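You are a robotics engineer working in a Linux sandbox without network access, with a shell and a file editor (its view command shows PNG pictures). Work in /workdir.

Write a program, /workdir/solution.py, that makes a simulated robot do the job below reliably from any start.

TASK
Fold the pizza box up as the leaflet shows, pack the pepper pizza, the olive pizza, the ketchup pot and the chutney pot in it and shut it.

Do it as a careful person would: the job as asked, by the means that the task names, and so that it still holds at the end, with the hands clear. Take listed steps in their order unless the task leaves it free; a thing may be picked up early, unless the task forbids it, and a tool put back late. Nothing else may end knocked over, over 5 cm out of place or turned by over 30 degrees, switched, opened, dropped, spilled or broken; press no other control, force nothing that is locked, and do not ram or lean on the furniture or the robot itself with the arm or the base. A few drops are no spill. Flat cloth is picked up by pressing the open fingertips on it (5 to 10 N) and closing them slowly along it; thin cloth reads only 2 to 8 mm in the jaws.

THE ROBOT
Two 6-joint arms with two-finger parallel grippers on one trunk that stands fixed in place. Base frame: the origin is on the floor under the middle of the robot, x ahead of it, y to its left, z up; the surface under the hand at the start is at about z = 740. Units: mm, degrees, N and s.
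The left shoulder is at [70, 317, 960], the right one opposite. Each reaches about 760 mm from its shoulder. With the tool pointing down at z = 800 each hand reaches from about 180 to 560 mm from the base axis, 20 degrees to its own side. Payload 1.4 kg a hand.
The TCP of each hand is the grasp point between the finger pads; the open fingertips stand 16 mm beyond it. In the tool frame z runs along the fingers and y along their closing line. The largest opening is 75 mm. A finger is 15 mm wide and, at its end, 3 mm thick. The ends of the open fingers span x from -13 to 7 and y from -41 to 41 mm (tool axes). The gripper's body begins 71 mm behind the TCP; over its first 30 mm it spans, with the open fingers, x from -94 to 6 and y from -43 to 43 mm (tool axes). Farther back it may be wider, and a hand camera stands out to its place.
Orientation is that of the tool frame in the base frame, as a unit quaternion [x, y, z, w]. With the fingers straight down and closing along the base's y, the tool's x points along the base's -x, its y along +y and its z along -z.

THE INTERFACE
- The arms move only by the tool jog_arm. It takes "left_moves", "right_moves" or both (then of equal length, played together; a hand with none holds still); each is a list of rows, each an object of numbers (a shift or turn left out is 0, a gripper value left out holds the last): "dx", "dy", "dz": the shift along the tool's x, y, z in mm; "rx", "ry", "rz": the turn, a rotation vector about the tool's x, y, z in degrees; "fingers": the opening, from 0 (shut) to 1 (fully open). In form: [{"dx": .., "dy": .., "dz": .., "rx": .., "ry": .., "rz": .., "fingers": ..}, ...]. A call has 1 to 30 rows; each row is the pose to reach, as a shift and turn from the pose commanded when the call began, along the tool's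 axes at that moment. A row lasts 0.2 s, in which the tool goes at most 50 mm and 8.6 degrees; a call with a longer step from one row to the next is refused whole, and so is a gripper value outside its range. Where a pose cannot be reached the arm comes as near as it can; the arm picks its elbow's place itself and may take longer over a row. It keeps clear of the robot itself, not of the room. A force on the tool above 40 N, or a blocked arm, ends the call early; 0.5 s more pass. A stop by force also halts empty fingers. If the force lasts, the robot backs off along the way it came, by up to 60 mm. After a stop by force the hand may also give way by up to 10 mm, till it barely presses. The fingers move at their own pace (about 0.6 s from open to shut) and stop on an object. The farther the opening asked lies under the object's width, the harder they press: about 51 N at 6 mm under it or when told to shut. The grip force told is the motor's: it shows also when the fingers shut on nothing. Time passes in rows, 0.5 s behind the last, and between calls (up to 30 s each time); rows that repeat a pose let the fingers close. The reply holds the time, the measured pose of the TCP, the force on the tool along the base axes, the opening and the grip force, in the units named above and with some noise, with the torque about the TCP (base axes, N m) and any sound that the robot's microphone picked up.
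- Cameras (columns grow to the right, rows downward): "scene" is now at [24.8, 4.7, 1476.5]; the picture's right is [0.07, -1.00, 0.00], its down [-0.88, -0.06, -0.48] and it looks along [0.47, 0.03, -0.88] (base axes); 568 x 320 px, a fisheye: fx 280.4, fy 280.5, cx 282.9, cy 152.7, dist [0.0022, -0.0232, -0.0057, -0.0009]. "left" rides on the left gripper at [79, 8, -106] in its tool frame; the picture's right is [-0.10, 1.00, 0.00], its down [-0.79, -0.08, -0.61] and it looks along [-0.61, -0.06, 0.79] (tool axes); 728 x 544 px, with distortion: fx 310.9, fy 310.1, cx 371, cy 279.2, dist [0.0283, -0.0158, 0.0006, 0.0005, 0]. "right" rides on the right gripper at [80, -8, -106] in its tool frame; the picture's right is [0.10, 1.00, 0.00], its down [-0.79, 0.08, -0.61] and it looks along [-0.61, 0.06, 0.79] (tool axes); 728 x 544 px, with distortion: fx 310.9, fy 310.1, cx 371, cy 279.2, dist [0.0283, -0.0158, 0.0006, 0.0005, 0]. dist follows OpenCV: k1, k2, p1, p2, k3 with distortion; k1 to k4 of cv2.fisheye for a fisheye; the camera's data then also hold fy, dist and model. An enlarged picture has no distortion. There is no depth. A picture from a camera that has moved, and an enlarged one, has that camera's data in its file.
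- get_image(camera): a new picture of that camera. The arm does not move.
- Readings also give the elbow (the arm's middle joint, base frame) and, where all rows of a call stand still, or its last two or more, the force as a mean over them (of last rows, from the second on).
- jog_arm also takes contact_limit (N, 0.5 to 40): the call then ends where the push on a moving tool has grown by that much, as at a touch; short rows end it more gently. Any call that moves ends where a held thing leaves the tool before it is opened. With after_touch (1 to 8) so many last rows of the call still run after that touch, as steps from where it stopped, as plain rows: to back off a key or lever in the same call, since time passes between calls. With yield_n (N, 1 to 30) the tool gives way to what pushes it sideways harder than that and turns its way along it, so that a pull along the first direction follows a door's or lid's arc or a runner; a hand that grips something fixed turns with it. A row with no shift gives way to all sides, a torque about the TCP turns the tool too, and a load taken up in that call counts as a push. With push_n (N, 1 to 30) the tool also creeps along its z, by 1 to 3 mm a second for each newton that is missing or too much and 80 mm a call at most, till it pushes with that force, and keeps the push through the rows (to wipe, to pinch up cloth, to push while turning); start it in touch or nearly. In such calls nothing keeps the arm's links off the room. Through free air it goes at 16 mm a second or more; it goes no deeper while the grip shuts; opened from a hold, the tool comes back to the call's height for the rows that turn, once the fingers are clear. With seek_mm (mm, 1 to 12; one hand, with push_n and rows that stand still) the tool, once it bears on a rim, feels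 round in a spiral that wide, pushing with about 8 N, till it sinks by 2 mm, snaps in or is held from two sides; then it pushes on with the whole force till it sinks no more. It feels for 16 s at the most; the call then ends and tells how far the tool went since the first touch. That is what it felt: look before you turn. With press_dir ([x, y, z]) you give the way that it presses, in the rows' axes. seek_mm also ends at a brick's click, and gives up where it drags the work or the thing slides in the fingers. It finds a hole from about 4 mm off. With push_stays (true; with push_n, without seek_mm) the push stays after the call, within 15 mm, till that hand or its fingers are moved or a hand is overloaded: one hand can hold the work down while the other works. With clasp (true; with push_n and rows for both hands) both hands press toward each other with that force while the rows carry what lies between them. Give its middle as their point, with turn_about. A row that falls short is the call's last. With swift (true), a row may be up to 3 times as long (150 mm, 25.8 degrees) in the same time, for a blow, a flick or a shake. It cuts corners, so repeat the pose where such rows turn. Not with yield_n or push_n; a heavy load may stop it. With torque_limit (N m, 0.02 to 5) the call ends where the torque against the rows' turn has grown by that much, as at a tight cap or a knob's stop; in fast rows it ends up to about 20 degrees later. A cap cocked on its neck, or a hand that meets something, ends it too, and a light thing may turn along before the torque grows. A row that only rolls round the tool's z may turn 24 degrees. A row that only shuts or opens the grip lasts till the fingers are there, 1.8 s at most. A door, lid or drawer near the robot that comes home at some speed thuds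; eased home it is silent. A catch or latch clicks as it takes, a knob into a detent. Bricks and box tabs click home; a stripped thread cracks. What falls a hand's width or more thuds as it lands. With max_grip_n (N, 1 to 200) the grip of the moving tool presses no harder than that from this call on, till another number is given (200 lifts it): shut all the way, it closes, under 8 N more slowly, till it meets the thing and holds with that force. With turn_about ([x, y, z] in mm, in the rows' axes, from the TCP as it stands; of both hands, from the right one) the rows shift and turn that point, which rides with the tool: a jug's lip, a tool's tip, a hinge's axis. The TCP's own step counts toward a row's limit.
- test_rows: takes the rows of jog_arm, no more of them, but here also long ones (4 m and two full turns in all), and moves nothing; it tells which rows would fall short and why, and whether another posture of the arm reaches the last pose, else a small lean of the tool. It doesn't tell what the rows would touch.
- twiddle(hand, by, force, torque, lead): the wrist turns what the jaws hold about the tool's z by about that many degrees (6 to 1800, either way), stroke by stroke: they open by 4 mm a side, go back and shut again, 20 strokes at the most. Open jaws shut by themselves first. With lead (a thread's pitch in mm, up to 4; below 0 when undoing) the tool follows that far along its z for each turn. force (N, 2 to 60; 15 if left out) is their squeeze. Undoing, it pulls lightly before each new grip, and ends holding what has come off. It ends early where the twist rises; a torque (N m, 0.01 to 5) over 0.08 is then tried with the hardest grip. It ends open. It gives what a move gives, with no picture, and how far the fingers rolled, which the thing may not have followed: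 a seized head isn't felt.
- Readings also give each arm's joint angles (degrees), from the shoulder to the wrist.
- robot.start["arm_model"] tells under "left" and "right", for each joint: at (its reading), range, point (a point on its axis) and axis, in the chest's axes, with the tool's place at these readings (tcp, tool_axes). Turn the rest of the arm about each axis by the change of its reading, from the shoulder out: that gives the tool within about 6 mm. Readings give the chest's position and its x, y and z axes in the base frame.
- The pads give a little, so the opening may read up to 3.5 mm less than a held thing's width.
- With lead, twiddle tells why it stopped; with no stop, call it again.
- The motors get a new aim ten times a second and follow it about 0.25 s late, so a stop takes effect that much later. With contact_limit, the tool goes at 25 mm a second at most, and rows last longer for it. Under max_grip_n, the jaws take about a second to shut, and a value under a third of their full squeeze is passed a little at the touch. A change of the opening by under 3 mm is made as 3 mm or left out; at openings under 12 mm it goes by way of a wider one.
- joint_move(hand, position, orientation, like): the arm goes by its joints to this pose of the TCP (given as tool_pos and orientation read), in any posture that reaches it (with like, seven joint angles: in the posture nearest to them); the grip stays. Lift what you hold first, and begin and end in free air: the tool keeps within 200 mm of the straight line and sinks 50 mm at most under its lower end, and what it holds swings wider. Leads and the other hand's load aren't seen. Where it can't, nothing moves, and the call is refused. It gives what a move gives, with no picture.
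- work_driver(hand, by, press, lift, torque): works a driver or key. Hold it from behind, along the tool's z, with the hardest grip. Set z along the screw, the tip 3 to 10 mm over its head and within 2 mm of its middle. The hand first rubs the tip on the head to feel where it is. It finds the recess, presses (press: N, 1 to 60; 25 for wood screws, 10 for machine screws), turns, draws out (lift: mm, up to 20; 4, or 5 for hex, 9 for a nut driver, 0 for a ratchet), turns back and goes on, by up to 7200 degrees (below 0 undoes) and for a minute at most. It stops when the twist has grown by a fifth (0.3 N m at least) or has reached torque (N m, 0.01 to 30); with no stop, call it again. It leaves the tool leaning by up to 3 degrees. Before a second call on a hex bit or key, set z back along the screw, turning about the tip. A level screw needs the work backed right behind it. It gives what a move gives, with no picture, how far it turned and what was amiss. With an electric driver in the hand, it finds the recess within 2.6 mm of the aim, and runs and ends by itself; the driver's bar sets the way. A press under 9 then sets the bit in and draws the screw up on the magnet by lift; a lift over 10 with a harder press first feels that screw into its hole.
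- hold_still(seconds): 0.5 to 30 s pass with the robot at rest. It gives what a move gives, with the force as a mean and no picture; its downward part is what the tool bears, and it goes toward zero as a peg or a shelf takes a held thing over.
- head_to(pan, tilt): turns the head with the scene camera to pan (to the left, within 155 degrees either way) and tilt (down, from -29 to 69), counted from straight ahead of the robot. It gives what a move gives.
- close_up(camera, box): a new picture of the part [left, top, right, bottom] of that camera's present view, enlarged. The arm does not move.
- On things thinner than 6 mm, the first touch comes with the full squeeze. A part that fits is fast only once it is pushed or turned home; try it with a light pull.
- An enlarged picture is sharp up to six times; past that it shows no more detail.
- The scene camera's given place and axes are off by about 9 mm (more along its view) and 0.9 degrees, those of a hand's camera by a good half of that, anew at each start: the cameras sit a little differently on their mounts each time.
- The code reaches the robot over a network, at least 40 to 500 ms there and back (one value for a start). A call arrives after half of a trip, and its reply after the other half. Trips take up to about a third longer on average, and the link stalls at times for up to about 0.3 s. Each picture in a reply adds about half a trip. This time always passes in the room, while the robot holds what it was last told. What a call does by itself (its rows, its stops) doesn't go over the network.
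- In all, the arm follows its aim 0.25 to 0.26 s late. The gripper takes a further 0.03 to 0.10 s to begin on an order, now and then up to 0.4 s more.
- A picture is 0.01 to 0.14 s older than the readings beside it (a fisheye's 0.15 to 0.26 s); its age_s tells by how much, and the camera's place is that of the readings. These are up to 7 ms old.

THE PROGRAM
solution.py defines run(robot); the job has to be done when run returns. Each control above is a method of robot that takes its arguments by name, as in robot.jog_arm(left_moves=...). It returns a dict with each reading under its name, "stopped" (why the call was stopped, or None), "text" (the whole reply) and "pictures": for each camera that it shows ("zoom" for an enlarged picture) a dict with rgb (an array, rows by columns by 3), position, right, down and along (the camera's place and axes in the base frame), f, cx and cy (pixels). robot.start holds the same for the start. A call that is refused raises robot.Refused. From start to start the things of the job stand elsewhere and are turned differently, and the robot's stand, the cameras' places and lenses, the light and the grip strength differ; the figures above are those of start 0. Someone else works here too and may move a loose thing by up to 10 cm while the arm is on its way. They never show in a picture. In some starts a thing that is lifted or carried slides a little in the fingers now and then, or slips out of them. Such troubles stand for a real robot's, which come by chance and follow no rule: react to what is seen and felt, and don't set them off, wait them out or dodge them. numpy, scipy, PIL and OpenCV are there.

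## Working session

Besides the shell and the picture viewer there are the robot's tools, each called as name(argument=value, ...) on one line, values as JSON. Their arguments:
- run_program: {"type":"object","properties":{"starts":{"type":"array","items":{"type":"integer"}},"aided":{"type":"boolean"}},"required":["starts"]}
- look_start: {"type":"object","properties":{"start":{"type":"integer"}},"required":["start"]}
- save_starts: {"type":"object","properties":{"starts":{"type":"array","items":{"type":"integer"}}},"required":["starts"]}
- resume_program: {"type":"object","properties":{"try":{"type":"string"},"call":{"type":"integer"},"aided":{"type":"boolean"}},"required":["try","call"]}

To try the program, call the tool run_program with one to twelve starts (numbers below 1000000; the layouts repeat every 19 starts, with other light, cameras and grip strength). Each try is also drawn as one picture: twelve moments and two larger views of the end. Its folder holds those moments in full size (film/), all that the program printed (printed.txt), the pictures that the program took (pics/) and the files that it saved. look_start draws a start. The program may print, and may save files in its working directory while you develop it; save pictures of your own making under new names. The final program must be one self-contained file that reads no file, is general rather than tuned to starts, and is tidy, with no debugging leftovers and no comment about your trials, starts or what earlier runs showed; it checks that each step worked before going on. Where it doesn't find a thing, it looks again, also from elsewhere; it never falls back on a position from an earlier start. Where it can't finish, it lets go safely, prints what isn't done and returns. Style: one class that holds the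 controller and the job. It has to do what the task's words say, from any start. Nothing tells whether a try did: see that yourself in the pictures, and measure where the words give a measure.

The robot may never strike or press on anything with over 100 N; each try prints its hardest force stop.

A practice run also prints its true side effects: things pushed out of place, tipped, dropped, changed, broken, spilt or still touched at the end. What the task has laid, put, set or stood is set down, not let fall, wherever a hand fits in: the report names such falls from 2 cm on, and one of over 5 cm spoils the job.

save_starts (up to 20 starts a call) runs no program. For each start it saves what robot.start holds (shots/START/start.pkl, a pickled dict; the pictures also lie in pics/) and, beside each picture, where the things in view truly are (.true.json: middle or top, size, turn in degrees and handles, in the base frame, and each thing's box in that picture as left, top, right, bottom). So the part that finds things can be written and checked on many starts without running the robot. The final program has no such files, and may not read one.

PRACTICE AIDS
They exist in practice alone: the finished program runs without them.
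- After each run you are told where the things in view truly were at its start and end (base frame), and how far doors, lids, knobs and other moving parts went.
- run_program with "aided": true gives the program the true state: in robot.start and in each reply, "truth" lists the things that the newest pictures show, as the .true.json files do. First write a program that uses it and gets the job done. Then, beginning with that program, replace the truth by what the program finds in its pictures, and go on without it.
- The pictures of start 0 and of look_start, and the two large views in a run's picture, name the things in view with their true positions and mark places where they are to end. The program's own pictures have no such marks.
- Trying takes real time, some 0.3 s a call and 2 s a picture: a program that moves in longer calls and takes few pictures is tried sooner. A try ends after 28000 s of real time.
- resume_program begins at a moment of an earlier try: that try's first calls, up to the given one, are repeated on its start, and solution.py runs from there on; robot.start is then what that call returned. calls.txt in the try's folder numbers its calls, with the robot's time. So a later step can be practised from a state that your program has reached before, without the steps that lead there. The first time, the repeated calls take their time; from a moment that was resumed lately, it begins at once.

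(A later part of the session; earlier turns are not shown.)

```bash
cd /workdir && cat src/f_straddle.py src/j_job.py
```

```text
    # ---------------------------------------------------------------- folding a panel with one hand

    def straddle_options(self, name):
        """Ways to fold a panel with one hand: one finger pins its parent down, the other takes its edge."""
        hinge, push, width, shifts = self.crease_of(name)
        options = []
        for shift, lean, flip in itertools.product(shifts, (-26, -13, 0, 13), (1, -1)):
            middle = hinge + shift * np.cross(push, Z)
            near, far = middle + (OPEN - 6 - width) * push, middle + (width + 6) * push
            axes = [self.tool_axes(push, -tilt, lean, flip) for tilt in (0, 0, 20, TILT + 3, TILT)]
            options.append(self.option(axes, [near + 65 * Z, near, near, near, far], OPEN, flip, (lean / 25) ** 2,
                                       foot=middle + 15 * push, hinge=middle, push=push, width=width, lean=lean, flip=flip))
        family = [other for other in self.angles if name in (other, PANELS[other][0])]
        return self.clear_of_card(options, self.angles, family + [other for other in PANELS if self.lies_flat(other, self.angles)]) or options

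    @staticmethod
    def crease_of(name):
        """A flat panel's crease, the way from its edge to the crease, its width and places along it."""
        if name == 'flap':
            return vec(0, 329.5, CARD / 2), -Y, 41.9, (-45, 0, 45)
        sign = SIDES[name.split()[0]]
        if name.endswith('wing'):
            return vec(sign * 97.1, 252, CARD / 2), -sign * X, 42.2, (-32, 0, 32)
        return vec(sign * 101.6, 0, CARD / 2), -sign * X, 49.9, (-60, -30, 0, 30, 60)

    def span(self, width, foothold, depth, angle):
        """The tool's tilt and opening at which the outer finger holds a panel at this angle, its edge so deep in the jaws."""
        c, s = cos_sin(angle)
        ahead, up = foothold + width * c + CARD / 2 * s, width * s - CARD / 2 * c - CARD / 2
        tilt = min(np.degrees(np.arctan2(up, ahead) - np.arcsin(min(depth / np.hypot(ahead, up), 1))), TILT)
        if angle - tilt < 90 and angle < 90 + TILT:
            return tilt, np.dot((ahead, up), cos_sin(tilt))
        radius = min(foothold * cos_sin(TILT)[1] + CARD, width - 12)
        ahead, up = foothold + radius * c + CARD / 2 * s, radius * s - CARD / 2 * c - CARD / 2
        return np.degrees(np.arctan2(up, ahead)), np.hypot(ahead, up)

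    def straddle(self, way, angle, goal):
        """One stroke that bends a panel on from this angle. Gives the angle at which it should come to rest."""
        hand, flip, push, width = way['hand'], way['flip'], way['push'], way['width']
        frame = self.box_frame(way['frame'])[1]
        c, s = cos_sin(angle)
        for foothold in np.arange(width + 7, 0, -0.5):
            depth = min(width * s, max(width - foothold * cos_sin(TILT)[1], 12))
            if self.span(width, foothold, depth, angle)[1] < OPEN - 6:
                break
        foot = way['hinge'] + foothold * push + (CARD / 2 + 6 * abs(cos_sin(way['lean'])[1])) * Z

        def pose(place, tilt, opening, press, lift, asked):
            axes = self.tool_axes(push, -tilt, way['lean'], flip)
            row = self.stroke(way, place, -press * Z, opening, axes)
            q = self.stroke(way, place, opening=opening, axes=axes)[:6]
            row[:6] += self.spring(hand, q, vec(0, -flip * opening / 2, TIP), frame @ axes @ (-lift * Z))
            return np.r_[row[:6], asked]

        tilt, opening = self.span(width, foothold, depth, angle)
        lift = -3 if angle < 6 else 0
        self.settle(hand, pose(foot + 8 * Z, tilt, OPEN, 0, 0, OPEN))
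        self.move({hand: [pose(foot - 3 * Z, tilt, OPEN, 0, 0, OPEN)]}, 4)
        foot = self.felt(way)
        trim = self.trim[hand]
        self.move({hand: [pose(foot, tilt, OPEN, press, lift, OPEN) for press in (10, 24)]}, 6)
        self.bear_down(hand, pose(foot, tilt, OPEN, 24, lift, OPEN), flip, 22)
        squeeze = np.interp(angle, [4, 20], [20, 12])
        self.move({hand: [pose(foot, tilt, opening, 26, lift, opening - 8)]}, 6, rest=3, max_grip_n=squeeze)
        self.st(f'squeeze{squeeze:.0f} a{angle:.0f} d{foothold:.0f} h{depth:.0f} t{tilt:.0f} w{opening:.0f}', hand, flip)
        slack = self.reading[hand + '_grip_width'] - opening
        reached, steep, held = angle, 0.0, True
        goal = goal if angle > 31 else min(goal, 52 + 0.8 * angle)
        while reached < goal and held:
            rows = []
            for _ in range(4 if reached < 8 else 3):
                reached = min(reached + 4 + reached / 30, goal)
                tilt, opening = self.span(width, foothold, depth, reached)
                steep = np.clip((reached - tilt - 25) / 25, 0, 1)
                opening += slack * (1 - steep)
                rows.append(pose(foot, tilt, opening, 26, 3 * (1 - steep), opening - 8 + 6.5 * steep))
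                if np.dot((foothold, 0) + width * vec(*cos_sin(reached)), cos_sin(tilt)) < 2:
                    goal = reached
                if reached == goal:
                    break
            held = self.move({hand: rows}, 6, holding=steep < 0.9, max_grip_n=(squeeze if reached < 25 else 12) + 5 * steep)
            self.st(f'to {reached:.0f} t{tilt:.0f} w{opening:.0f}', hand, flip)
            held &= self.reading[hand + '_grip_width'] < opening + 4.5 and (depth > 10 or self.reading[hand + '_gripper_force'] > 1.5)
            lacking = np.clip(self.force(hand)[2], 20, 26) - self.force(hand)[2]
            self.trim[hand] = self.trim[hand] + self.spring(hand, rows[-1][:6], TIP * Z, -np.clip(lacking, -6, 6) * Z) * [1, 1, 1, 0, 0, 0]
        if held and reached > 125:
            self.call('hold_still', seconds=30); self.st('dwell', hand, flip)
        foot, opening, tilt = np.r_[self.felt(way)[:2], foot[2]], self.reading[hand + '_grip_width'], max(tilt, 25 * steep)
        if held or depth > 10:
            stages = (min(opening + 8, OPEN), 20), ((opening + OPEN) / 2, 15), (OPEN, 10)
            self.move({hand: [pose(foot, tilt, wider, press, 0, wider) for wider, press in stages]}, 8, max_grip_n=200)
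            opening = OPEN
        self.trim[hand] = trim
        self.move({hand: [pose(foot + height * Z, tilt, wider, 0, 0, wider) for height, wider in ((8, opening), (25, OPEN))]}, 14, rest=2, max_grip_n=200)
        self.st('rest', hand, flip)
        return max(0.58 * (reached - 13) + 0.09 * reached * (held and reached > 125), angle)

    # ---------------------------------------------------------------- keeping track

    def set_box(self, pose):
        """Notes a new place of the box, and of what is in it."""
        packed = {name: self.relative(place, self.box) for name, place in self.things.items() if name not in self.loose_things()}
        self.box = pose[:3]
        self.things.update({name: self.absolute(place, self.box) for name, place in packed.items()})

    def expect(self, doubt, **angles):
        """Notes at what angles a stroke should have left some creases, and how unsure that is."""
        for key, angle in angles.items():
            self.angles[key.replace('_', ' ')], self.doubts[key.replace('_', ' ')] = angle, doubt

    def look(self):
        """Parks the arms and sees where the box stands and how far it is folded."""
        self.park(*HANDS)
        points = self.in_room(self.shape_points(self.angles))
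        view = self.picture('scene', np.vstack([points + shift for shift in (vec(45, 45, 0), vec(-45, -45, 0), vec(45, -45, 50))]))
        pose, self.angles, _ = self.fit_box(view, self.doubts)
        self.set_box(pose)
        self.doubts = {name: min(doubt, 3) for name, doubt in self.doubts.items()}
        if self.angles['right wing'] > 80 and self.angles['back wall'] < 30:
            self.look_at_things()

    def glance(self, way):
        """Sees the box from the hand that is about to work on it."""
        pose, angles, _ = self.fit_box(self.picture(way['hand']), self.doubts)
        self.angles.update({name: angles[name] for name, doubt in self.doubts.items() if doubt > 3})
        self.set_box(pose)
        way['frame'] = pose

    def look_at_things(self):
        """Finds the tray, the pizzas and the pots."""
        def around(pose, reach):
            return self.picture('scene', self.grid(pose, reach, reach, 20).reshape(-1, 3))

        tray = self.things['tray']
        view = around(tray, 220)
        pose, _ = self.find_tray(view, tray, 120)
        self.things['tray'] = np.r_[pose[:2], tray[2] + (pose[2] - tray[2] + 90) % 180 - 90]
        views = [(view, pose, 190), (around(self.box, 150), self.box, 130)]
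        for name in PLACES:
            found = [self.find_thing(view, name, middle, reach) for view, middle, reach in views]
            self.things[name] = max(found, key=lambda fit: fit[1])[0]

    # ---------------------------------------------------------------- the job

    def arrange(self, works, holds=None, shapes=()):
        """Chooses hands and postures for a step. Slides the box first where that makes the step easier."""
        for attempt in range(4):
            cost, _, way, hold = self.choose(works, holds, self.box[None], np.zeros(1))
            if any(self.box_room(self.box, shape) < 4 for shape in shapes):
                cost = np.inf
            if cost < 1.5 + attempt or attempt == 3:
                break
            least, place, _, _ = self.choose(works, holds, *self.placements(*shapes))
            self.note('place', cost, least, place)
            if least >= cost - 0.2 or abs(place - self.box).max() < 1:
                break
            self.slide(place)
            self.look()
        if way is None:
            raise Trouble('no hand can get at it')
        self.note('plan', cost, way, hold)
        return way, hold

    def approach(self, way):
        """Brings a hand over its work and looks from there."""
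        place = way['tcp'][0] + way['axes'][0] @ vec(0, way['finger'] * way['opening'] / 2, TIP)
        self.travel(way['hand'], self.stroke(way, place), rest=2)
        self.glance(way)

    def let_go(self):
        """Opens the hands a little and lifts them off their work, setting them more upright on the way."""
        for hand in HANDS:
            if abs(self.aimed_joints(hand) - PARKED).max() > 8:
                self.trim[hand], tip, axes = np.zeros(6), self.fingertip(hand), self.pose(hand)[1]
                righting = 30 * np.cross(axes[:, 2], -Z)
                opening = min(self.reading[hand + '_grip_width'] + 14, OPEN)
                for heights in ((0,), (0, 0, 0), (15, 40, 70)):
                    points = [self.waypoint(hand, tip + height * Z, turn(righting * height / 70) @ axes, opening) for height in heights]
                    self.play({hand: self.rows_through(hand, points, 20)}, max_grip_n=200)
                    self.anchor(hand)

    def bend(self, name):
        """Overbends a panel, stroke by stroke, till it stays up."""
        most, enough = BENDS[name.split()[-1]]
        way, _ = self.arrange(self.straddle_options(name))
        self.approach(way)
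        start, last_strokes = self.box, 2
        for _ in range(8):
            before = self.angles[name]
            last_strokes -= before > enough - 12
            if before >= enough or last_strokes < 0 or np.linalg.norm(self.box - start) > 25:
                break
            self.expect(25, **{name: self.straddle(way, before, most + 4 * (before > enough - 12))})
            if name.endswith('side'):
                self.doubts.update({ear: 10 for ear in self.angles if PANELS[ear][0] == name})
            self.glance(way)
        self.move({way['hand']: [self.stroke(way, self.felt(way) + 45 * Z, axes=way['axes'][2])]}, 20)

    def turn_ear(self, ear):
        spots = [(x, y, 0) for x in (-55, 0, 55) for y in (-55, 0, 60)]
        way, hold = self.arrange(self.ear_options(ear), self.hold_options(spots, self.angles))
        self.approach(hold)
        self.press(hold)
        self.doubts[ear] = max(self.doubts[ear], 8)
        self.approach(way)
        self.fold_ear(way, ear)
        self.let_up(hold)

    def roll_front(self):
        spots = [(x, y, cost) for x in (-55, 0, 55) for y, cost in ((25, 0), (48, 0.1), (68, 0.9))]
        way, hold = self.arrange(self.front_options(), self.hold_options(spots, self.angles))
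        self.approach(hold)
        self.press(hold, 6)
        self.approach(way)
        for push in (14, 18, 11, 16, None):
            if self.angles['front wall'] > 20:
                break
            if push is None:
                raise Trouble('the front wall stays flat')
            self.lift_front(way, push)
            self.expect(15, front_wall=30)
            self.expect(5, wall_top=self.angles['wall top'] + 1, inner_wall=self.angles['inner wall'] + 1)
            self.glance(way)
        self.expect(25, front_wall=self.angles['front wall'], wall_top=self.angles['wall top'], inner_wall=self.angles['inner wall'])
        self.locked = self.lock_front(way)
        if self.locked:
            self.expect(0, front_wall=90, wall_top=84, inner_wall=96, left_front_ear=90, right_front_ear=90, left_side=90, right_side=90)
        else:
            self.expect(25, front_wall=50, wall_top=80, inner_wall=30)
        self.let_up(hold)

    def is_packed(self, name):
        x, y, angle = self.relative(self.things[name], self.box) - [*PLACES[name], 0]
        return abs(x) < 8 and abs(y) < 12 and (name.endswith('pot') or abs((angle + 90) % 180 - 90) < 12)

    def pack(self, name):
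        """Puts a thing into the box, after bringing the box and the tray within one hand's reach."""
        for attempt in range(3):
            cost, way, goal = self.plan_carry(name)
            if cost < 1.5 + attempt or attempt == 2:
                break
            least, box, tray = self.plan_packing([other for other in PLACES if not self.is_packed(other)])
            self.note('packing', cost, least, box, tray)
            if not np.isfinite(least) or abs(np.r_[box - self.box, tray - self.things['tray']]).max() < 1:
                break
            if abs(box - self.box).max() > 1:
                self.slide(box)
                self.look()
            if abs(tray - self.things['tray']).max() > 1:
                self.home = self.things['tray'] if self.home is None else self.home
                self.draw_tray(tray)
            self.look()
        if not np.isfinite(cost):
            raise Trouble('no hand can get at it')
        self.note('plan', cost, way)
        self.carry(name, way, goal)

    def tray_is_home(self):
        return self.home is None or (abs(self.things['tray'] - self.home) < [20, 20, 12]).all()

    def raise_back(self):
        shapes = [{**self.angles, 'lid': angle} for angle in (15, 30, 50, 75)]
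        way, hold = self.arrange(self.shut_options(), self.wall_options(), shapes)
        self.approach(hold)
        self.hold_wall(hold)
        self.approach(way)
        self.raise_lid(way, hold)
        self.expect(20, back_wall=47, lid=36)

    def shut(self):
        way, post = self.arrange(self.tuck_options(), self.post_options(), [self.angles])
        self.doubts.update({'back wall': 6, 'lid': 6})
        self.approach(way)
        self.shut_lid(way, post)
        self.expect(10, back_wall=88)
        self.expect(30, lid=90, flap=85)

    def get_ready(self):
        for hand in HANDS:
            q = self.aimed_joints(hand)
            self.move({hand: [np.r_[q[0], PARKED[1:5], q[5], OPEN], np.r_[PARKED, OPEN]]}, 45)
        self.call('head_to', pan=-8, tilt=62)
        self.call('hold_still', seconds=0.5)
        self.calibrate()
        self.look_at_things()

    def steps(self):
        """The steps of the job in their order: what to do, whether it is done, and how to do it."""
        angles = self.angles
        raised = angles['back wall'] > 30

        def bend(name, settled):
            return f'fold the {name}', settled or angles[name] > BENDS[name.split()[-1]][1] - 4 - 12 * (name == 'flap'), self.bend, name

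        def ears(end, settled):
            return [(f'turn in the {ear}', settled or angles[ear] > 72, self.turn_ear, ear) for ear in (f'left {end} ear', f'right {end} ear')]

        sides = [bend(f'{side} side', self.locked or angles[f'{side} front ear'] > 30) for side in SIDES]
        return [*sorted(sides, key=lambda step: not step[1] and self.choose(self.straddle_options(step[3]), None, self.box[None], np.zeros(1))[0]),
                *ears('front', self.locked), ('lock the front wall', self.locked, self.roll_front),
                *ears('back', raised), *[bend(name, raised) for name in ('flap', 'left wing', 'right wing')],
                *[(f'pack the {name}', raised or self.is_packed(name), self.pack, name) for name in PLACES],
                ('put the tray back', self.tray_is_home(), self.draw_tray, self.home),
                ('raise the back wall', raised, self.raise_back),
                ('shut the lid', angles['back wall'] + angles['lid'] > 172, self.shut)]

    def work(self):
        """Takes the first step that isn't done and looks at what came of it, till all are done."""
        tries = {}
        while True:
            left = [step for step in self.steps() if not step[1]]
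            self.undone = [step[0] for step in left]
            if not left:
                return
            what, _, step, *arguments = left[0]
            tries[what] = tries.get(what, 0) + 1
            if tries[what] > 6:
                raise Trouble(f'could not {what}')
            try:
                step(*arguments)
                self.park(*HANDS)
            except Trouble as trouble:
                print(f'{what}: {trouble}')
                self.let_go()
            self.look()
            self.checkpoint(what)
```

```bash
cd /workdir && cat src/x_dev.py dev/base1.py dev/a1.py dev/u1.py dev/e1.py tmp/g; cat src/c4_box.py src/c1_pictures.py; ls runs | tail -20; df -h . | tail -1
```

```text
import pickle, time, base64, zlib
np.set_printoptions(precision=1, suppress=True, linewidth=220)
SHORT={'lid flap':'flap','left lid wing':'left wing','right lid wing':'right wing'}
KNOWN={'mean force','time_s','tool_pos','orientation','contact_force','wrist_torque','grip_width','gripper_force','joint angles','elbow','chest position','chest axes','head pan, tilt','stopped','text','pictures','truth','arm_model'}
class Dev(PizzaBoxJob):
    def __init__(s, robot):
        s.T={}; s.calls=0; s.out=open('log.txt','w'); s.rec=[]; s.truth(robot.start); super().__init__(robot)
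    def truth(s,r):
        for t in r.get('truth',[]) or []: s.T[t['name']]=t
        s.seen=[t['name'] for t in r.get('truth',[]) or []]; s.when=getattr(s,'when',{}); s.when.update({SHORT.get(n[10:],n[10:]):s.calls for n in s.seen}); s.fresh=[n for n,c in s.when.items() if 0<=s.calls-c<3]
    def call(s,control,**kw):
        r=super().call(control,**kw); s.calls+=1; s.truth(r)
        if r.get('stopped'): s.log('STOPPED',r['stopped'])
        for k in r:
            if 'joints allow' not in k and k not in KNOWN and k.replace('left_','').replace('right_','') not in KNOWN and control not in('get_image','close_up'): s.log('KEY',control,k,str(r[k])[:150])
        return r
    def log(s,*a): print(f'[{s.calls} {s.reading["time_s"]:.0f}s]',*a,file=s.out,flush=True)
    def tang(s): return {SHORT.get(n[10:],n[10:]):t['now'] for n,t in s.T.items() if 'now' in t and n.startswith('pizza box')}
    def tbox(s): b=s.T['pizza box']; return vec(*b['centre'][:2],b['yaw'])
    def state(s): return ' '.join(f"{''.join(w[0] for w in n.split()).upper()}={a:.0f}" for n,a in s.tang().items() if abs(a-s.__dict__.setdefault('shown',{}).get(n,0))>1.5 and not s.shown.__setitem__(n,a))+f" box{s.tbox()}"+(f" tilt{s.T['pizza box']['tilt']}" if s.T['pizza box']['tilt'] else '')
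    def st(s,tag,h,finger=0):
        fr=s.box_frame()[1]; s.log(tag,h[0],'tip',s.in_box(s.fingertip(h,finger)),'F',s.force(h)@fr,'lag',(s.aimed_joints(h)-s.joints(h))[3:],'w',s.reading[h+'_grip_width'],'g',s.reading[h+'_gripper_force'],s.state())
    def snap(s,P=(0,0,20),n=62):
        u=np.clip(s.project(s.placed(s.overview),s.in_room([P]))[0][0],[n,n],[568-n,320-n]); s.call('close_up',camera='scene',box=[int(x) for x in(u[0]-n,u[1]-n,u[0]+n,u[1]+n)]); s.log('snap')
    def keep(s):
        s.rec.append((s.calls,s.tbox(),s.tang(),{h:s.joints(h) for h in HANDS},dict(s.opening))); pickle.dump(s.rec,open('rec.pkl','wb'))
    def save(s,tag):
        d={k:v for k,v in s.__dict__.items() if k not in('robot','out','rim','reading','rec','picture','checkpoint')}; d['reading']={k:v for k,v in s.reading.items() if k not in('pictures','text','truth','arm_model')}
        pickle.dump(d,open(f'state_{tag}.pkl','wb')); s.log('SAVED',tag,'call',s.calls)
    def restore(s,blob):
        d=pickle.loads(zlib.decompress(base64.b64decode(blob))); s.__dict__.update(d); s.adrift={h:True for h in HANDS}
    def route(s,h,goal,opening):
        t=time.process_time()
        try: return super().route(h,goal,opening)
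        finally:
            if time.process_time()-t>1.5: s.log('route cpu',h,round(time.process_time()-t,1),s.clearance(h,np.array([s.aimed_joints(h),goal]),opening),s.aimed_joints(h),goal)
    def trace(s,h,l,e): pass
    def final(s): s.shown={}; return s.state()
    def settle(s,h,goal,*a):
        super().settle(h,goal,*a); e=s.pose(h)[0]-s.chain(h,goal[:6])[0]
        if np.linalg.norm(e)>3: s.log('UNSETTLED',h,e@s.box_frame()[1],'q',s.joints(h),'lack',goal[:6]-s.joints(h),'trim',s.trim[h],'F',s.force(h))
    def show(s,*a): s.st(*a)
class E(Dev):
    """aided: truth stands in for the box fit; everything is recorded for offline tuning"""
    USE=0; zero=None
    def fake(s): return type(s.robot).__name__=='Fake'
    def note(s,tag,*a):
        def f(x):
            if isinstance(x,dict): return x['hand'][0]+str({k:(np.round(v,1).tolist() if k=='spot' else v) for k,v in x.items() if k in('flip','lean','x','most','askew','back','spot','side')})
            return np.round(x,2) if x is not None else ''
        s.log(tag,s.undone[0],*map(f,a),'box',s.box,'cpu',round(time.process_time()))
    def checkpoint(s,what): s.log('LOOKED',what,s.final()); s.save(str(s.calls)+'_'+what.replace(' ','_'))
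    def mapped(s,n):
        t=s.T[n]; p=s.absolute(s.relative(vec(*t['centre'][:2],t['yaw']),s.zero[0]),s.zero[1]); return p
    def calibrate(s):
        fits,tips=super().calibrate(); s.zero=(s.tbox(),s.box.copy())
        s.log('calibrated',s.box-s.tbox(),{c:(len(f),tips.get(c) is not None,round(abs(s.misfits(f,tips.get(c),s.offsets[c],s.mounts[c],s.box))[12:].max(),1)) for c,f in fits.items()})
    def view_of(s,camera,raw):
        v=super().view_of(camera,raw); v['call']=s.calls; return v
    def record(s,kind,view,**k):
        if s.fake(): return
        s.recs=getattr(s,'recs',0)+1
        st={a:getattr(s,a) for a in('box','angles','doubts','things','obstacles','table','palette','opening','offsets','mounts','locked')}
        png=cv2.imencode('.png',view['rgb'])[1]
        pickle.dump(dict(kind=kind,undone=s.undone[0],view={a:b for a,b in view.items() if a!='rgb'},png=png,state=st,q={h:s.joints(h) for h in HANDS},fresh=s.fresh,
            tbox=s.mapped('pizza box'),tang=s.tang(),tthings={n:s.mapped(n) for n in list(PLACES)+['serving tray'] if n in s.T},**k),open(f'rec_{s.calls:04d}_{s.recs:03d}.pkl','wb'))
    def peek(s,h):
        if not s.fake(): s.record('peek',s.picture(h))
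    def fit_box(s,view,doubts,doubt=8.):
        if s.fake(): return np.r_[s.box[:3],0],dict(s.angles),0
        s.record('box',view,doubt=doubt)
        p=s.mapped('pizza box'); p[2]=s.box[2]+(p[2]-s.box[2]+180)%360-180
        A={**s.angles,**{n:a for n,a in s.tang().items() if n in s.fresh}}
        if not s.USE: return np.r_[p,0],A,0
        q,B,sc=super().fit_box(view,doubts,doubt); bad={n:(round(A[n]),round(B[n])) for n in A if n in s.fresh and doubts[n]>3 and abs(A[n]-B[n])>9}
        miss=bad or (abs(q[:3]-p)>[10,10,4]).any(); s.log('MISS' if miss else 'fit',view['camera'],q-np.r_[p,0],{n:round(B[n]-A[n]) for n in A if doubts[n]>3},bad,round(sc))
        return (np.r_[p,0],A,sc) if miss and s.USE==1 else (q,B,sc)
    def sight(s,h,n):
        if s.fake(): return s.things[n]
        pic=s.picture; got=[]
        s.picture=lambda *a:got.append(pic(*a)) or got[-1]
        try: p=super().sight(h,n)
        finally: del s.picture
        s.record('sight',got[0],name=n); k='serving tray' if n=='tray' else n
        e=p-s.things[n]; s.log('sight',n,e)
        return p if s.USE==2 or (abs(e)<[10,10,6]).all() else s.things[n]
    def look_at_things(s):
        if s.fake() and len(s.things)>1: return
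        super().look_at_things()
        if s.fake(): return
        s.log('things',*[f"{n[:4]}{(p-s.mapped(k)+[0,0,90])%[1e9,1e9,180]-[0,0,90] if 0 else np.r_[(p-s.mapped(k))[:2],((p-s.mapped(k))[2]+90)%180-90]}" for n,p in s.things.items() for k in ['serving tray' if n=='tray' else n] if k in s.T and k in s.seen])
        if s.USE<2:
            for n in PLACES:
                if n in s.T and abs(s.mapped(n)-s.things[n])[:2].max()>12: s.log('MISS thing',n); s.things[n]=s.mapped(n)
def run(robot):
    s=E(robot)
    try:
        if BLOB: s.restore(BLOB)
        else: s.get_ready(); s.save('ready')
        s.work()
    except Trouble as e: print('NOT DONE',e)
    s.log('END',s.undone[:1],s.final())
def run(robot):
    s=E(robot); cp=s.checkpoint
    def stop(what):
        cp(what)
        if UNTIL(s,what): raise SystemExit
    try:
        if BLOB: s.restore(BLOB)
        else: s.get_ready(); s.save('ready')
        s.checkpoint=stop; s.work()
    except Trouble as e: print('NOT DONE',e)
    except SystemExit: pass
    s.log('END',s.undone[:1],s.final())
def run(robot):
    s=E(robot); cp=s.checkpoint
    def stop(what):
        cp(what)
        if UNTIL(s,what): raise SystemExit
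    try:
        if BLOB: s.restore(BLOB)
        else: s.get_ready(); s.save('ready')
        s.checkpoint=stop; s.work()
    except Trouble as e: print('NOT DONE',e)
    except SystemExit: pass
    s.log('END',s.undone[:1],s.final())
UNTIL=lambda s,w:'lock' in w and (s.locked or s.__dict__.setdefault('nl',[]).append(1) or len(s.nl)>2)
#!/bin/bash
# g RUN_startN from to [egrep pattern] : compact log between call numbers
awk -v a=$2 -v b=$3 '{n=substr($1,2)+0; if(n>=a&&n<=b) print}' /workdir/runs/$1/log.txt | grep -v -e '   B' -e '^\[[0-9 s]*\] KEY jog_arm stopped' -e 'stops so far' -e '] snap' -e '] SAVED' -e '   outer' | grep -E "${4:-.}" | sed -E 's/^\[([0-9]+) [0-9]+s\]/\1/; s/ tip / /; s/np.float64//g; s/array//g; s/; the commanded pose is now the measured one//; s/, approached as far as the arm can//; s/ lag \[[^]]*\]//; s/\[ +/[/g; s/ +/ /g; s/\. / /g; s/\.\]/]/g; s/ cpu [0-9]+//; s/stopped in row//; s/ \(1 is at the shoulder\)//' | cut -c1-${5:-170}

    # ---------------------------------------------------------------- seeing how far the box is folded

    def box_maps(self, view, scale):
        """What speaks for card at each pixel of a view, and for an edge in each of six directions."""
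        pale, _, bright = self.colours(view)
        dark = cv2.morphologyEx(np.uint8(bright < -1.1), cv2.MORPH_OPEN, np.ones((5, 5)))
        seen = ~self.hidden(view) & (cv2.dilate(dark, np.ones((7, 7))) == 0)
        floor = self.table_room(self.on_table(view, self.pixels(view), 0)) < 8
        card = (np.clip(pale, 0.15, 0.75) - 0.45) / 0.6 * (seen & ~floor)
        blue = cv2.GaussianBlur(np.log(view['rgb'][..., 2] + np.float32(20)), (0, 0), 0.9)
        dy, dx = np.gradient(blue)
        weight = seen * (cv2.dilate(pale, np.ones((5, 5))) > 0.6)
        edges = []
        for c, s in zip(*cos_sin(np.arange(0, 180, 30))):
            strength = np.clip((abs(c * dy - s * dx) - abs(c * dx + s * dy) - 0.006) / 0.03, 0, 1)
            edges.append(cv2.GaussianBlur(np.float32(strength * weight), (0, 0), 1.3 * scale) - 0.08 * seen)
        return cv2.resize(np.float32(card), None, fx=0.5, fy=0.5, interpolation=cv2.INTER_AREA), np.float32(edges)

    def agreement(self, view, maps, scale, states):
        """How well a view agrees with each state of the box: its pose of four numbers and its creases' angles."""
        card, edges = maps
        origin, frame = self.box_frame(states[:, :4])
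        axes, shifts = (np.stack(part, 1) for part in zip(*self.panel_frames(dict(zip(self.angles, states[:, 4:].T))).values()))
        axes, shifts = frame[:, None] @ axes, origin[:, None] + apply(frame[:, None], shifts)
        eyes = ((view['position'] - shifts)[..., None, :] @ axes)[..., 0, :]

        covered = np.zeros((len(states),) + card.shape, np.uint8)
        for number, outline in enumerate(self.outlines):
            face = shifts[:, number] + CARD * axes[:, number, :, 2] * (eyes[:, number, 2:] > CARD / 2)
            pixels = self.project(view, face[:, None] + outline @ axes[:, number, :, :2].transpose(0, 2, 1))[0]
            for mask, polygon in zip(covered, np.int32(np.clip(4 * pixels - 2, -3e4, 3e4))):
                cv2.fillPoly(mask, [polygon], 1, shift=3)
        area = np.array([cv2.sumElems(cv2.bitwise_and(card, card, mask=mask))[0] for mask in covered]) * 4 / scale ** 2

        panel, places, outward = (part[::2] for part in self.rim)
        points = shifts[:, panel] + apply(axes[:, panel], places)
        pixels = self.project(view, points)[0]
        along = self.project(view, points + apply(axes[:, panel], np.cross(Z, outward)))[0] - pixels
        direction = np.round(np.degrees(np.arctan2(along[..., 1], along[..., 0])) / 30) % 6
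        found = map_coordinates(edges, [direction, pixels[..., 1], pixels[..., 0]], order=1)
        for number, outline in enumerate(self.outlines):
            local, eye = (points - shifts[:, number, None]) @ axes[:, number] - CARD / 2 * Z, eyes[:, number, None]
            crossing = local[..., :2] + (eye - local)[..., :2] * local[..., 2:] / (local[..., 2:] - eye[..., 2:] + 1e-6)
            found *= ~((local[..., 2] * np.sign(eye[..., 2]) < -2) & ((crossing > outline.min(0)) & (crossing < outline.max(0))).all(-1))
        return area / 40 + (found * np.minimum(np.linalg.norm(along, axis=-1) / scale, 1.3)).sum(1)

    def fit_box(self, view, doubts, doubt=8.0):
        """The pose and the angles of the box that agree best with a view. The doubts tell by how much the angles
        of some creases may have changed, the doubt how far the box may have moved."""
        scale = view['f'][0] / (np.linalg.norm(self.in_room(np.zeros(3)) - view['position']) if view['camera'] == 'scene' else 220)
        maps = self.box_maps(view, scale)
        expected = np.r_[self.box[:3], 0, list(self.angles.values())]
        spread = np.r_[doubt, doubt, doubt / 2.5, 3 if view['camera'] in HANDS else 0.1, [max(doubts[name], 0.1) for name in self.angles]]
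        state, units = expected.copy(), np.eye(len(expected))

        def best(steps):
            states = state + np.vstack([0 * state, steps])
            states[:, 4:] = np.clip(states[:, 4:], -40, 135)
            scores = self.agreement(view, maps, scale, states) - 0.7 * np.log1p(((states - expected) / spread) ** 2).sum(1)
            return states[scores.argmax()], scores.max()

        for reach in (1, 0.5, 0.2):
            for size in (1, 0.6, 0.35, 0.2):
                steps = np.zeros((40, len(state)))
                steps[:, :4] = self.random.normal(size=(40, 4)) * spread[:4] * size * reach
                state, score = best(steps)
            for number in np.argsort(-spread[4:], kind='stable') + 4:
                if spread[number] > (1 if reach == 0.5 else 3):
                    span = 3 * spread[number] * (1 if reach > 0.2 else 0.15)
                    state, score = best(np.linspace(-span, span, 7 + 2 * int(span / 3))[:, None] * units[number])
        return state[:4], dict(zip(self.angles, state[4:])), score

    # ---------------------------------------------------------------- pictures

    def picture(self, camera, around=None):
        """A picture with the camera's calibrated place. The scene camera's can be enlarged around some points."""
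        if around is None:
            raw = self.call('get_image', camera=camera)['pictures'][camera]
        else:
            pixels = self.project(self.placed(self.overview), around)[0]
            size = self.overview['rgb'].shape[1::-1]
            corners = np.clip([pixels.min(0) - 4, pixels.max(0) + 4], [[0, 0], [24, 24]], [np.subtract(size, 24), size])
            raw = self.call('close_up', camera=camera, box=corners.astype(int).ravel().tolist())['pictures']['zoom']
        return self.view_of(camera, raw)

    def view_of(self, camera, raw):
        view = {'camera': camera, 'rgb': raw['rgb'], 'f': vec(raw['f'], raw.get('fy', raw['f'])), 'c': vec(raw['cx'], raw['cy']),
                'given': (vec(*raw['position']), vec(raw['right'], raw['down'], raw['along']).T)}
        if camera in HANDS:
            lens = vec([raw['f'], 0, raw['cx']], [0, raw['fy'], raw['cy']], [0, 0, 1])
            position, axes = self.read_pose(camera)
            view.update(rgb=cv2.undistort(raw['rgb'], lens, np.array(raw['dist'])), q=self.solve(camera, position, axes),
                        given=((view['given'][0] - position) @ axes, axes.T @ view['given'][1]))
        elif 'dist' in raw:
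            view['fisheye'] = np.r_[raw['dist'][::-1], 1]
        return self.placed(view)

    def placed(self, view):
        position, axes = self.camera_pose(view, self.offsets[view['camera']], self.mounts[view['camera']])
        return dict(view, position=position, axes=axes)

    def camera_pose(self, view, offsets, mount):
        position, axes = view['given'][0] + mount[:3], turn(mount[3:]) @ view['given'][1]
        if view['camera'] == 'scene':
            return position, axes
        tcp, tool, _ = self.chain(view['camera'], view['q'] + offsets)
        return tcp + tool @ position, tool @ axes

    @staticmethod
    def project(view, points, slack=None):
        """Pixels and depths of points; the slack shifts and turns the camera."""
        position, axes = view['position'], view['axes']
        if slack is not None:
            position, axes = position + slack[..., None, :3], turn(slack[..., 3:]) @ axes
        local = (points - position) @ axes
        depth = np.maximum(local[..., 2], 10)
        if 'fisheye' not in view:
            return local[..., :2] / depth[..., None] * view['f'] + view['c'], depth
        aside = np.hypot(local[..., 0], local[..., 1]) + 1e-9
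        angle = np.arctan2(aside, local[..., 2])
        radius = angle * np.polyval(view['fisheye'], angle ** 2)
        return local[..., :2] * (radius / aside)[..., None] * view['f'] + view['c'], depth

    @staticmethod
    def sample(image, pixels, order=1, outside=0.0):
        return map_coordinates(image, [pixels[..., 1], pixels[..., 0]], order=order, cval=outside)

    @staticmethod
    def grid(middle, reach, scale, height=0.0):
        """Points on a level square over the table; columns run along x, rows along y."""
        steps = scale * np.arange(-int(reach / scale), int(reach / scale) + 1)
        x, y = np.meshgrid(middle[0] + steps, middle[1] + steps)
        return np.stack([x, y, np.full(x.shape, TABLE + height)], -1)

    def from_above(self, view, image, points):
        """An image of a view at the points of a grid."""
        pixels = np.clip(self.project(view, points)[0], -9, 9999).astype(np.float32)
        return cv2.remap(image.astype(np.float32), pixels, None, cv2.INTER_LINEAR)

    @staticmethod
    def tints(view):
        """Blue against red, red against green, and the brightness, all as logarithms."""
        colour = np.log(cv2.GaussianBlur(view['rgb'].astype(np.float32), (0, 0), 0.8) + 6)
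        return colour @ np.float32([[-1, 1, 1 / 3], [0, -1, 1 / 3], [1, 0, 1 / 3]])

    def colours(self, view):
        """Paleness (0 for the table's wood, 1 for card), and redness and brightness against the card's."""
        card, wood = self.palette[view['camera']]
        tints = self.tints(view) - card
        return 1 - tints[..., 0] / (wood - card)[0], tints[..., 1], tints[..., 2]

    def match(self, view, image, pattern, height, middle, reach, scale, turns):
        """The pose (x, y, turn) near a middle at which a level pattern fits an image best, and how well it does.
        The pattern is drawn at a millimetre a pixel."""
        for _ in range(2):
            half = int(np.hypot(*pattern.shape[:2]) / 2 / scale)
            points = self.grid(middle, (int(reach / scale) + half + 0.5) * scale, scale, height)
            above, soft = self.from_above(view, image, points), cv2.GaussianBlur(pattern, (0, 0), 0.4 * scale)
            fits = []
            for angle in turns:
                warp = scale * about(2, -angle)[:2, :2]
                warp = np.c_[warp, (vec(*pattern.shape[1::-1]) - 1) / 2 - warp @ [half, half]]
                kernel = cv2.warpAffine(soft, warp, (2 * half + 1,) * 2, flags=cv2.INTER_LINEAR | cv2.WARP_INVERSE_MAP)
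                _, score, _, (column, row) = cv2.minMaxLoc(cv2.matchTemplate(above, kernel, cv2.TM_CCORR))
                fits.append((score * scale ** 2 / abs(pattern).sum(), *points[row + half, column + half, :2], angle))
            score, *middle, angle = max(fits)
            turns = angle + np.linspace(-0.6, 0.6, 9) * (turns[1] - turns[0]) if len(turns) > 1 else turns
            reach, scale = 2 * scale, scale / 3
        return vec(*middle, angle), score
065_start8
066_start12
066_start13
066_start16
066_start18
066_start3
066_start4
067_start13
068_start12
069_start12
070_start12
071_start10
071_start2
071_start5
071_start7
071_start9
072_start10
072_start5
072_start7
072_start9
/dev/vda        252G  2.8G   79G   4% /
```

```bash
cd /workdir && cat src/g_slide.py src/i_shut.py
```

```text
    # ---------------------------------------------------------------- sliding the box

    def grip_options(self, sides, ys):
        """Ways to take an upright side from above."""
        options = []
        for side, y, lean, flip in itertools.product(sides, ys, (-32, -16, 0, 16, 32), (1, -1)):
            angle, sign = self.angles[side + ' side'], SIDES[side]
            place = self.on_panel(side + ' side', (sign * 131, y, CARD / 2))
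            if angle > 55 and self.things_distance(self.in_room(place - sign * 18 * X)) > 4:
                axes = self.tool_axes(-sign * X, min(90 - angle, 5), lean, flip)
                options.append(self.option(axes, [place + 55 * Z, place], 30, cost=(lean / 60) ** 2, spot=place, side=side))
        skip = [name for name in PANELS if name.endswith('side') or self.lies_flat(name, self.angles) or abs(self.angles[name]) < 20 and name.endswith('ear')]
        return self.clear_of_card(options, self.angles, skip, 4) if options else []

    def drag_options(self):
        """Ways to press both open fingertips on the base of the flat blank."""
        return [self.option(about(2, roll) @ self.tool_axes(Y, 0, lean), [(x, y, 60), (x, y, CARD)], OPEN, cost=1 + (lean / 30) ** 2,
                            spot=vec(x, y, CARD), foot=vec(x, y, 0))
                for x, y, roll, lean in itertools.product((-40, 40), (-40, 50), range(0, 360, 45), (-20, 0, 20))]

    def slide(self, goal):
        """Slides the box over the table toward a new place: by one of its sides, or the flat blank under the fingertips."""
        boxes = self.slide_path(goal)
        options = self.grip_options(SIDES, (-55, 0, 55)) or self.drag_options()
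        plans = []
        for hand in HANDS:
            cost, q = self.rate(hand, options, boxes)
            cost[1:][abs(np.diff(q[:, :, 1, 5], axis=0)) > 90] = np.inf
            total = np.maximum.accumulate(cost) + 2.0 * np.arange(9)[::-1, None]
            total[:2] = np.inf
            last, best = np.unravel_index(total.argmin(), total.shape)
            plans.append((total[last, best], last, dict(options[best], hand=hand)))
        cost, last, way = min(plans, key=lambda plan: plan[0])
        if not np.isfinite(cost):
            raise Trouble('no hand can move the box')
        self.note('slide', cost, last, way)
        hand, place, gripped = way['hand'], way['spot'], 'side' in way
        self.approach(way)
        frames = np.c_[self.resampled(boxes[:last + 1], 16), np.full(16, way['frame'][3])]
        frames[:, :3] += np.linspace(self.box - boxes[0], np.zeros(3), 16)
        if gripped:
            self.settle(hand, self.stroke(way, place + 30 * Z))
            self.move({hand: [self.stroke(way, place), self.stroke(way, place, opening=0)]}, 12, rest=4, max_grip_n=25)
            self.move({hand: [self.stroke(dict(way, frame=frame), place + 3 * Z, opening=0) for frame in frames]}, 14)
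        else:
            self.settle(hand, self.stroke(way, place + 10 * Z))
            self.move({hand: [self.stroke(way, place - 3 * Z)]}, 5)
            place = self.felt(way)
            self.move({hand: [self.stroke(dict(way, frame=frame), place, -10 * Z) for frame in frames]}, 10)
            end = dict(way, frame=frames[-1])
            self.move({hand: [self.stroke(end, place + (place - self.felt(end)) * [1, 1, 0], -10 * Z)]}, 10)
        way['frame'] = frames[-1]
        self.set_box(frames[-1])
        if gripped:
            self.settle(hand, self.stroke(way, place + Z, opening=0))
        self.st('slid', hand)
        self.move({hand: [self.stroke(way, place + Z)] * 3 + [self.stroke(way, place + 55 * Z)]}, 20)

    def shape_points(self, angles):
        """Points on the outlines of all panels, in the box frame."""
        points = np.vstack([shift + np.c_[outline, np.full(len(outline), CARD / 2)] @ axes.T
                            for outline, (axes, shift) in zip(self.outlines, self.panel_frames(angles).values())])
        points = points[np.argsort(-np.linalg.norm(points - points.mean(0), axis=1))]
        return points[np.unique(np.round(points / [22, 22, 60]), axis=0, return_index=True)[1]]

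    def box_room(self, boxes, angles):
        """How much room the box has at these places: from other things, and from falling off the table."""
        origin, frame = self.box_frame(boxes)
        points = origin[..., None, :] + self.shape_points(angles) @ np.swapaxes(frame, -1, -2)
        borne = origin[..., None, :] + BORNE @ np.swapaxes(frame, -1, -2)
        near = self.things_distance(points, [name for name in self.things if name not in self.loose_things()])
        return np.minimum(np.minimum(self.room_distance(points + 0.2 * (points - TABLE) * Z), near).min(-1), self.table_room(borne).min(-1))

    def table_room(self, points):
        pose, half = self.table
        return -box_distance((points[..., :2] - pose[:2]) @ about(2, pose[2])[:2, :2], -half, half)

    def slide_map(self):
        """A lattice of places round the box, the room that it has at each, and the fare for the cheapest slide there."""
        steps = np.stack(np.meshgrid(np.arange(-17, 18), np.arange(-17, 18), np.arange(-8, 9), indexing='ij'), -1)
        boxes = self.box + steps * [20, 20, 7.5]
        room = np.array([self.box_room(layer, self.angles) for layer in boxes])
        toll = np.where(room > min(room[17, 17, 8] - 2, -3), np.clip(15 - room, 0, 20) / 60, np.inf)
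        strides = np.linalg.norm(steps[16:19, 16:19, 7:10] * [0.08, 0.08, 0.11], axis=-1)
        fares = np.where(steps.any(-1), np.inf, 0)
        for _ in range(45):
            fares = np.minimum(fares, grey_erosion(fares, structure=-strides, mode='nearest') + toll)
        return boxes, room, fares

    def slide_path(self, goal):
        """Nine places along the cheapest slide toward a goal."""
        boxes, _, fares = self.slide_map()
        index = np.array(np.unravel_index((np.linalg.norm(boxes - goal, axis=-1) + np.where(fares < np.inf, 0, 1e4)).argmin(), fares.shape))
        path = [boxes[tuple(index)]]
        while fares[tuple(index)] > 0:
            around = np.clip(index + np.array(list(itertools.product((-1, 0, 1), repeat=3))), 0, np.subtract(fares.shape, 1))
            index = around[fares[tuple(around.T)].argmin()]
            path.insert(0, boxes[tuple(index)])
        path = np.array(path)
        for _ in range(3):
            path[1:-1] = (path[:-2] + 2 * path[1:-1] + path[2:]) / 4
        return self.resampled(path, 9)

    @staticmethod
    def resampled(path, count):
        return np.transpose([np.interp(np.linspace(0, len(path) - 1, count), np.arange(len(path)), column) for column in path.T])

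    def placements(self, *shapes):
        """Places that the box can be slid to, with room for these shapes too, and the fare for each."""
        boxes, room, fares = self.slide_map()
        keep = (fares < np.inf) & ((room > 6) | (fares == 0))
        boxes, room, fares = boxes[keep], room[keep], fares[keep]
        keep = (self.random.random(len(fares)) < 900 / len(fares)) | (fares == 0)
        boxes, room, fares = boxes[keep], room[keep], fares[keep]
        for angles in shapes:
            keep = self.box_room(boxes, angles) > np.where(fares > 0, 15, 4)
            boxes, room, fares = boxes[keep], room[keep], fares[keep]
        return boxes, fares + (fares > 0) * (1.2 + np.maximum(abs(boxes[:, 1] + 60) - 170, 0) / 100 + np.maximum(25 - room, 0) / 15)

    # ---------------------------------------------------------------- shutting

    def lid_pose(self, way, wall, lid, reach):
        """The place of the shut fingertips and the tool's axes that push the lid so far from its crease."""
        swing = wall + lid
        back = np.interp(swing, [0, 60, 100, 130], [way['back'], 46, 46, 38])
        axes = self.tool_axes(-Y, back, way['lean'], way['flip'])
        on_face, corner = (self.on_panel('lid', (way['x'], 146.7 + s, -2), back_wall=wall, lid=lid) for s in (reach, 184))
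        if swing < 62:
            return corner + (184 - reach) * self.tool_axes(-Y, back - 14)[:, 2], axes
        return on_face, axes

    def shut_options(self):
        """Ways to lift the lid by its far edge, to push the back wall upright and the lid down."""
        path = [(0, 0, 184), (5, 35, 160), (6, 72, 125), (0, 78, 3), (90, 40, 3)]
        options = []
        for x, lean, flip, back in itertools.product((-30, 0, 30), range(-36, 37, 12), (1, -1), (44, 34)):
            way = dict(x=x, lean=lean, flip=flip, back=back)
            places, axes = zip(*[self.lid_pose(way, *stage) for stage in path])
            options.append(self.option(np.array([axes[0], *axes]), [places[0] + vec(0, 40, 70), *places], 0,
                                       cost=(lean / 45) ** 2 + abs(x) / 100 + (44 - back) / 30, foot=places[0], **way))
        return options

    def wall_options(self):
        """Ways to hold the front wall."""
        return [self.option(self.tool_axes(Y, 0, lean, flip), [(x, -93.2, 95), (x, -93.2, 20)], 34, cost=(lean / 45) ** 2 + abs(x) / 100,
                            spot=vec(x, -93.2, 20), lean=lean, flip=flip)
                for x, lean, flip in itertools.product((-30, 0, 30), range(-36, 37, 12), (1, -1))]

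    def hold_wall(self, hold):
        hand, place = hold['hand'], hold['spot']
        self.settle(hand, self.stroke(hold, place + 44 * Z))
        self.settle(hand, self.stroke(hold, place), 10)
        self.move({hand: [self.stroke(hold, place, opening=0)]}, rest=5, max_grip_n=60)
        self.st('wall held', hand)

    def brace(self, hold, place, force):
        return self.stroke(hold, place, force * Y, 0, self.tool_axes(Y, -force / 3, hold['lean'], hold['flip']))

    def raise_lid(self, way, hold):
        hand = way['hand']

        def push(wall, lid, reach, shift=(0, 0, 0), force=(0, 0, 0)):
            place, axes = self.lid_pose(way, wall, lid, reach)
            return self.stroke(way, place + shift, force, axes=axes)

        def go(tag, start, end, count=6, step=12, **more):
            self.move({hand: [push(*stage, **more) for stage in np.linspace(start, end, count)[1:]]}, step)
            self.show(tag, hand)

        self.settle(hand, push(0, 0, 184, (0, 40, 14)))
        self.settle(hand, push(0, 0, 184, (0, 14, 8)), 8)
        held = self.felt(hold)
        self.move({hand: [push(0, 0, 184, (0, 10, 2)), push(0, 0, 184, (0, 7, -3))]}, 4)
        self.show('table', hand)
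        self.move({hand: [push(0, 0, 184, (0, 0, -1), (0, -force, -3)) for force in (0, 3, 6, 9)],
                   hold['hand']: [self.brace(hold, held + force * Y, force) for force in (0, 2, 4, 6)]}, 4)
        self.show('corner', hand)
        go('4', (0, 0, 182), (1, 3, 181), 4, 4, force=(0, -7, 0))
        self.move({hold['hand']: [self.brace(hold, held, 3)], hand: [push(*stage, force=(0, -3, 1)) for stage in np.linspace((1, 3, 181), (4, 12, 170), 5)]}, 8)
        self.show('16', hand)
        go('40', (4, 12, 170), (5, 35, 160))
        go('60', (5, 35, 160), (6, 54, 145))
        go('75', (6, 56, 145), (5, 70, 110))
        go('low', (5, 70, 110), (0, 72, 30), 4)
        self.settle(hand, push(0, 78, 3, (0, 9, 5)), 8)
        self.move({hand: [push(0, 78, 3, (0, 7, -3)), push(0, 78, 3, (0, -1, -3))]}, 4)
        self.show('crease', hand)
        self.snap((0, 90, 60), 70)
        self.push_wall(way, hold, held)

    def push_wall(self, way, hold, held):
        hand = way['hand']
        shift = (self.felt(way) - self.lid_pose(way, 0, 78, 2)[0]) * [0, 1, 0]

        def push(wall, inward, lift):
            c, s = cos_sin(wall)
            place = vec(way['x'], 96.6 + 53.5 * c + 1.5 * s, 1.5 + (53.5 - 4 * s) * s)
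            return self.stroke(way, place + shift, vec(0, -inward * c - lift * s, lift * c - inward * s), axes=self.lid_pose(way, wall, 40, 0)[1])

        self.move({hand: [push(0, force, 0) for force in (4, 8, 11)], hold['hand']: [self.brace(hold, held, force) for force in (4, 8, 11)]}, 5)
        self.show('pushed', hand)
        for part in np.array_split(np.linspace(0, 54, 18), 3):
            self.move({hand: [push(wall, 11 - wall / 14, min(2 + wall / 3, 6)) for wall in part]}, 5)
            self.show(f'wall {part[-1]:.0f}', hand)
        self.move({hand: [push(wall, 7 - (wall - 54) / 9, 6) for wall in np.linspace(57, 88, 10)]}, 5)
        self.show('wall 90', hand)
        self.call('hold_still', seconds=10)
        self.move({hand: [push(wall, 0, 0) for wall in (75, 60, 45)] + [self.stroke(way, vec(way['x'], 200, 40) + shift, axes=self.lid_pose(way, 45, 0, 0)[1])],
                   hold['hand']: [self.stroke(hold, held, opening=0)]}, 8)
        self.move({hold['hand']: [self.stroke(hold, held + height * Z) for height in (0, 0, 0, 75)]}, 10, max_grip_n=200)
        self.show('off', hand)

    def lid_angles(self, swing):
        """How the back wall and the lid share a swing, pushed from where they rest."""
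        wall, lid = self.angles['back wall'], self.angles['lid']
        wall = np.interp(swing, [min(wall + lid, 140), 143, 153], [min(wall, 85), 85, 90])
        return {'back wall': wall, 'lid': swing - wall}

    def on_lid(self, x, swing, reach):
        return self.on_panel('lid', (x, 146.7 + reach, -1), **self.lid_angles(swing))

    def tuck_options(self):
        """Ways to lower the lid with one finger and to tuck its flap in with the other."""
        rest, options = self.angles['back wall'] + self.angles['lid'], []
        for x, lean, flip, back in itertools.product((-25, 0, 25), range(-30, 31, 10), (1, -1), (16, 0, -18, -36)):
            start = self.on_lid(x, rest, 160) + 25 * Y
            axes = [self.tool_axes(-Y, tilt, lean, flip) for tilt in (back, back, 0, -14, 10)]
            places = [start + 70 * Z, start, self.on_lid(x, 160, 155), self.on_lid(x, 172, 110), self.on_lid(x, 180, 118)]
            options.append(self.option(axes, places, OPEN, -flip, (lean / 35) ** 2 + abs(x) / 60 + (16 - back) / 45,
                                       x=x, lean=lean, flip=flip, back=back, alone=2))
        return options

    def post_options(self):
        """Ways to stand the shut fingers on the table, against the back wall."""
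        return [self.option(self.tool_axes(-Y, 17, lean, flip), [(0, 135, 80), (0, 107, 0)], 0, cost=(lean / 40) ** 2,
                            spot=vec(0, 107, 0), foot=vec(0, 107, 0), lean=lean, flip=flip)
                for lean, flip in itertools.product(range(-30, 31, 10), (1, -1))]

    def shut_lid(self, way, post):
        hand, x, flare = way['hand'], way['x'], self.angles['flap']
        rest = self.angles['back wall'] + self.angles['lid']

        def tool(back):
            return self.tool_axes(-Y, back, way['lean'], way['flip'])

        def lower(swing, back, reach, shift=(0, 0, 0), down=0.0):
            return self.stroke(way, self.on_lid(x, swing, reach) + shift, -down * Z, axes=tool(back))

        def tuck(swing, flap, back, force):
            place = self.on_panel('flap', (x, 329.5 + 28, 0), flap=flap, **self.lid_angles(swing))
            return self.stroke(dict(way, finger=way['flip']), place, force * Y, OPEN, tool(back))

        def go(tag, rows, step):
            self.move({hand: rows}, step)
            self.show(tag, hand, way['finger']); self.st('   outer', hand, -way['finger'])

        self.settle(hand, lower(rest, way['back'], 160, (0, 25, 50)))
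        go('behind', [lower(rest, way['back'], 160, (0, 25, 0))], 15)
        go('120', [lower(swing, way['back'], 160) for swing in np.linspace(rest, 120, 6)], 12)
        go('145', [lower(swing, way['back'], 160, down=1) for swing in np.linspace(120, 145, 5)], 10)
        go('160', [lower(*stage, down=1.5) for stage in np.linspace((145, way['back'], 160), (160, 0, 155), 5)], 8)
        self.snap((0, -30, 70), 60)
        self.expect(3, back_wall=88)
        self.expect(25, lid=70)
        self.expect(10, flap=flare)
        self.glance(way)
        if self.angles['lid'] < 52 or self.reading[hand + '_gripper_force'] > 8:
            self.expect(25, back_wall=50, lid=40)
            raise Trouble('the lid has not come down freely')
        spot = post['spot'] + x * X
        self.travel(post['hand'], self.stroke(post, spot + vec(0, 28, 80)))
        self.peek(post['hand'])
        self.settle(post['hand'], self.stroke(post, spot + vec(0, 14, 14)))
        self.press(dict(post, spot=spot))
        self.snap((0, -30, 70), 60)
        go('half', [tuck(*stage) for stage in np.linspace((161, flare, -1, 0), (162, 85, -4, 5), 5)], 6)
        go('in', [tuck(*stage) for stage in np.linspace((162, 85, -4, 5), (163, 110, -8, 10), 5)], 6)
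        self.snap((0, -60, 70), 50)
        go('down', [tuck(*stage) for stage in np.linspace((163, 110, -8, 10), (172, 106, -14, 10), 6)], 5)
        go('eased', [tuck(*stage) for stage in np.linspace((172, 106, -14, 10), (171, 80, -10, 0), 4)], 6)
        self.snap((0, -60, 60), 50)
        go('rolled', [lower(172, back, 118, down=2) for back in (-4, 4, 10)], 6)
        go('home', [lower(swing, 10, 118, down=down) for swing, down in ((175, 4), (178, 6), (180, 8))], 4)
        go('let go', [lower(180, 10, 118, (0, 0, height)) for height in (0, 15, 70)], 12)
        self.let_up(post)
```

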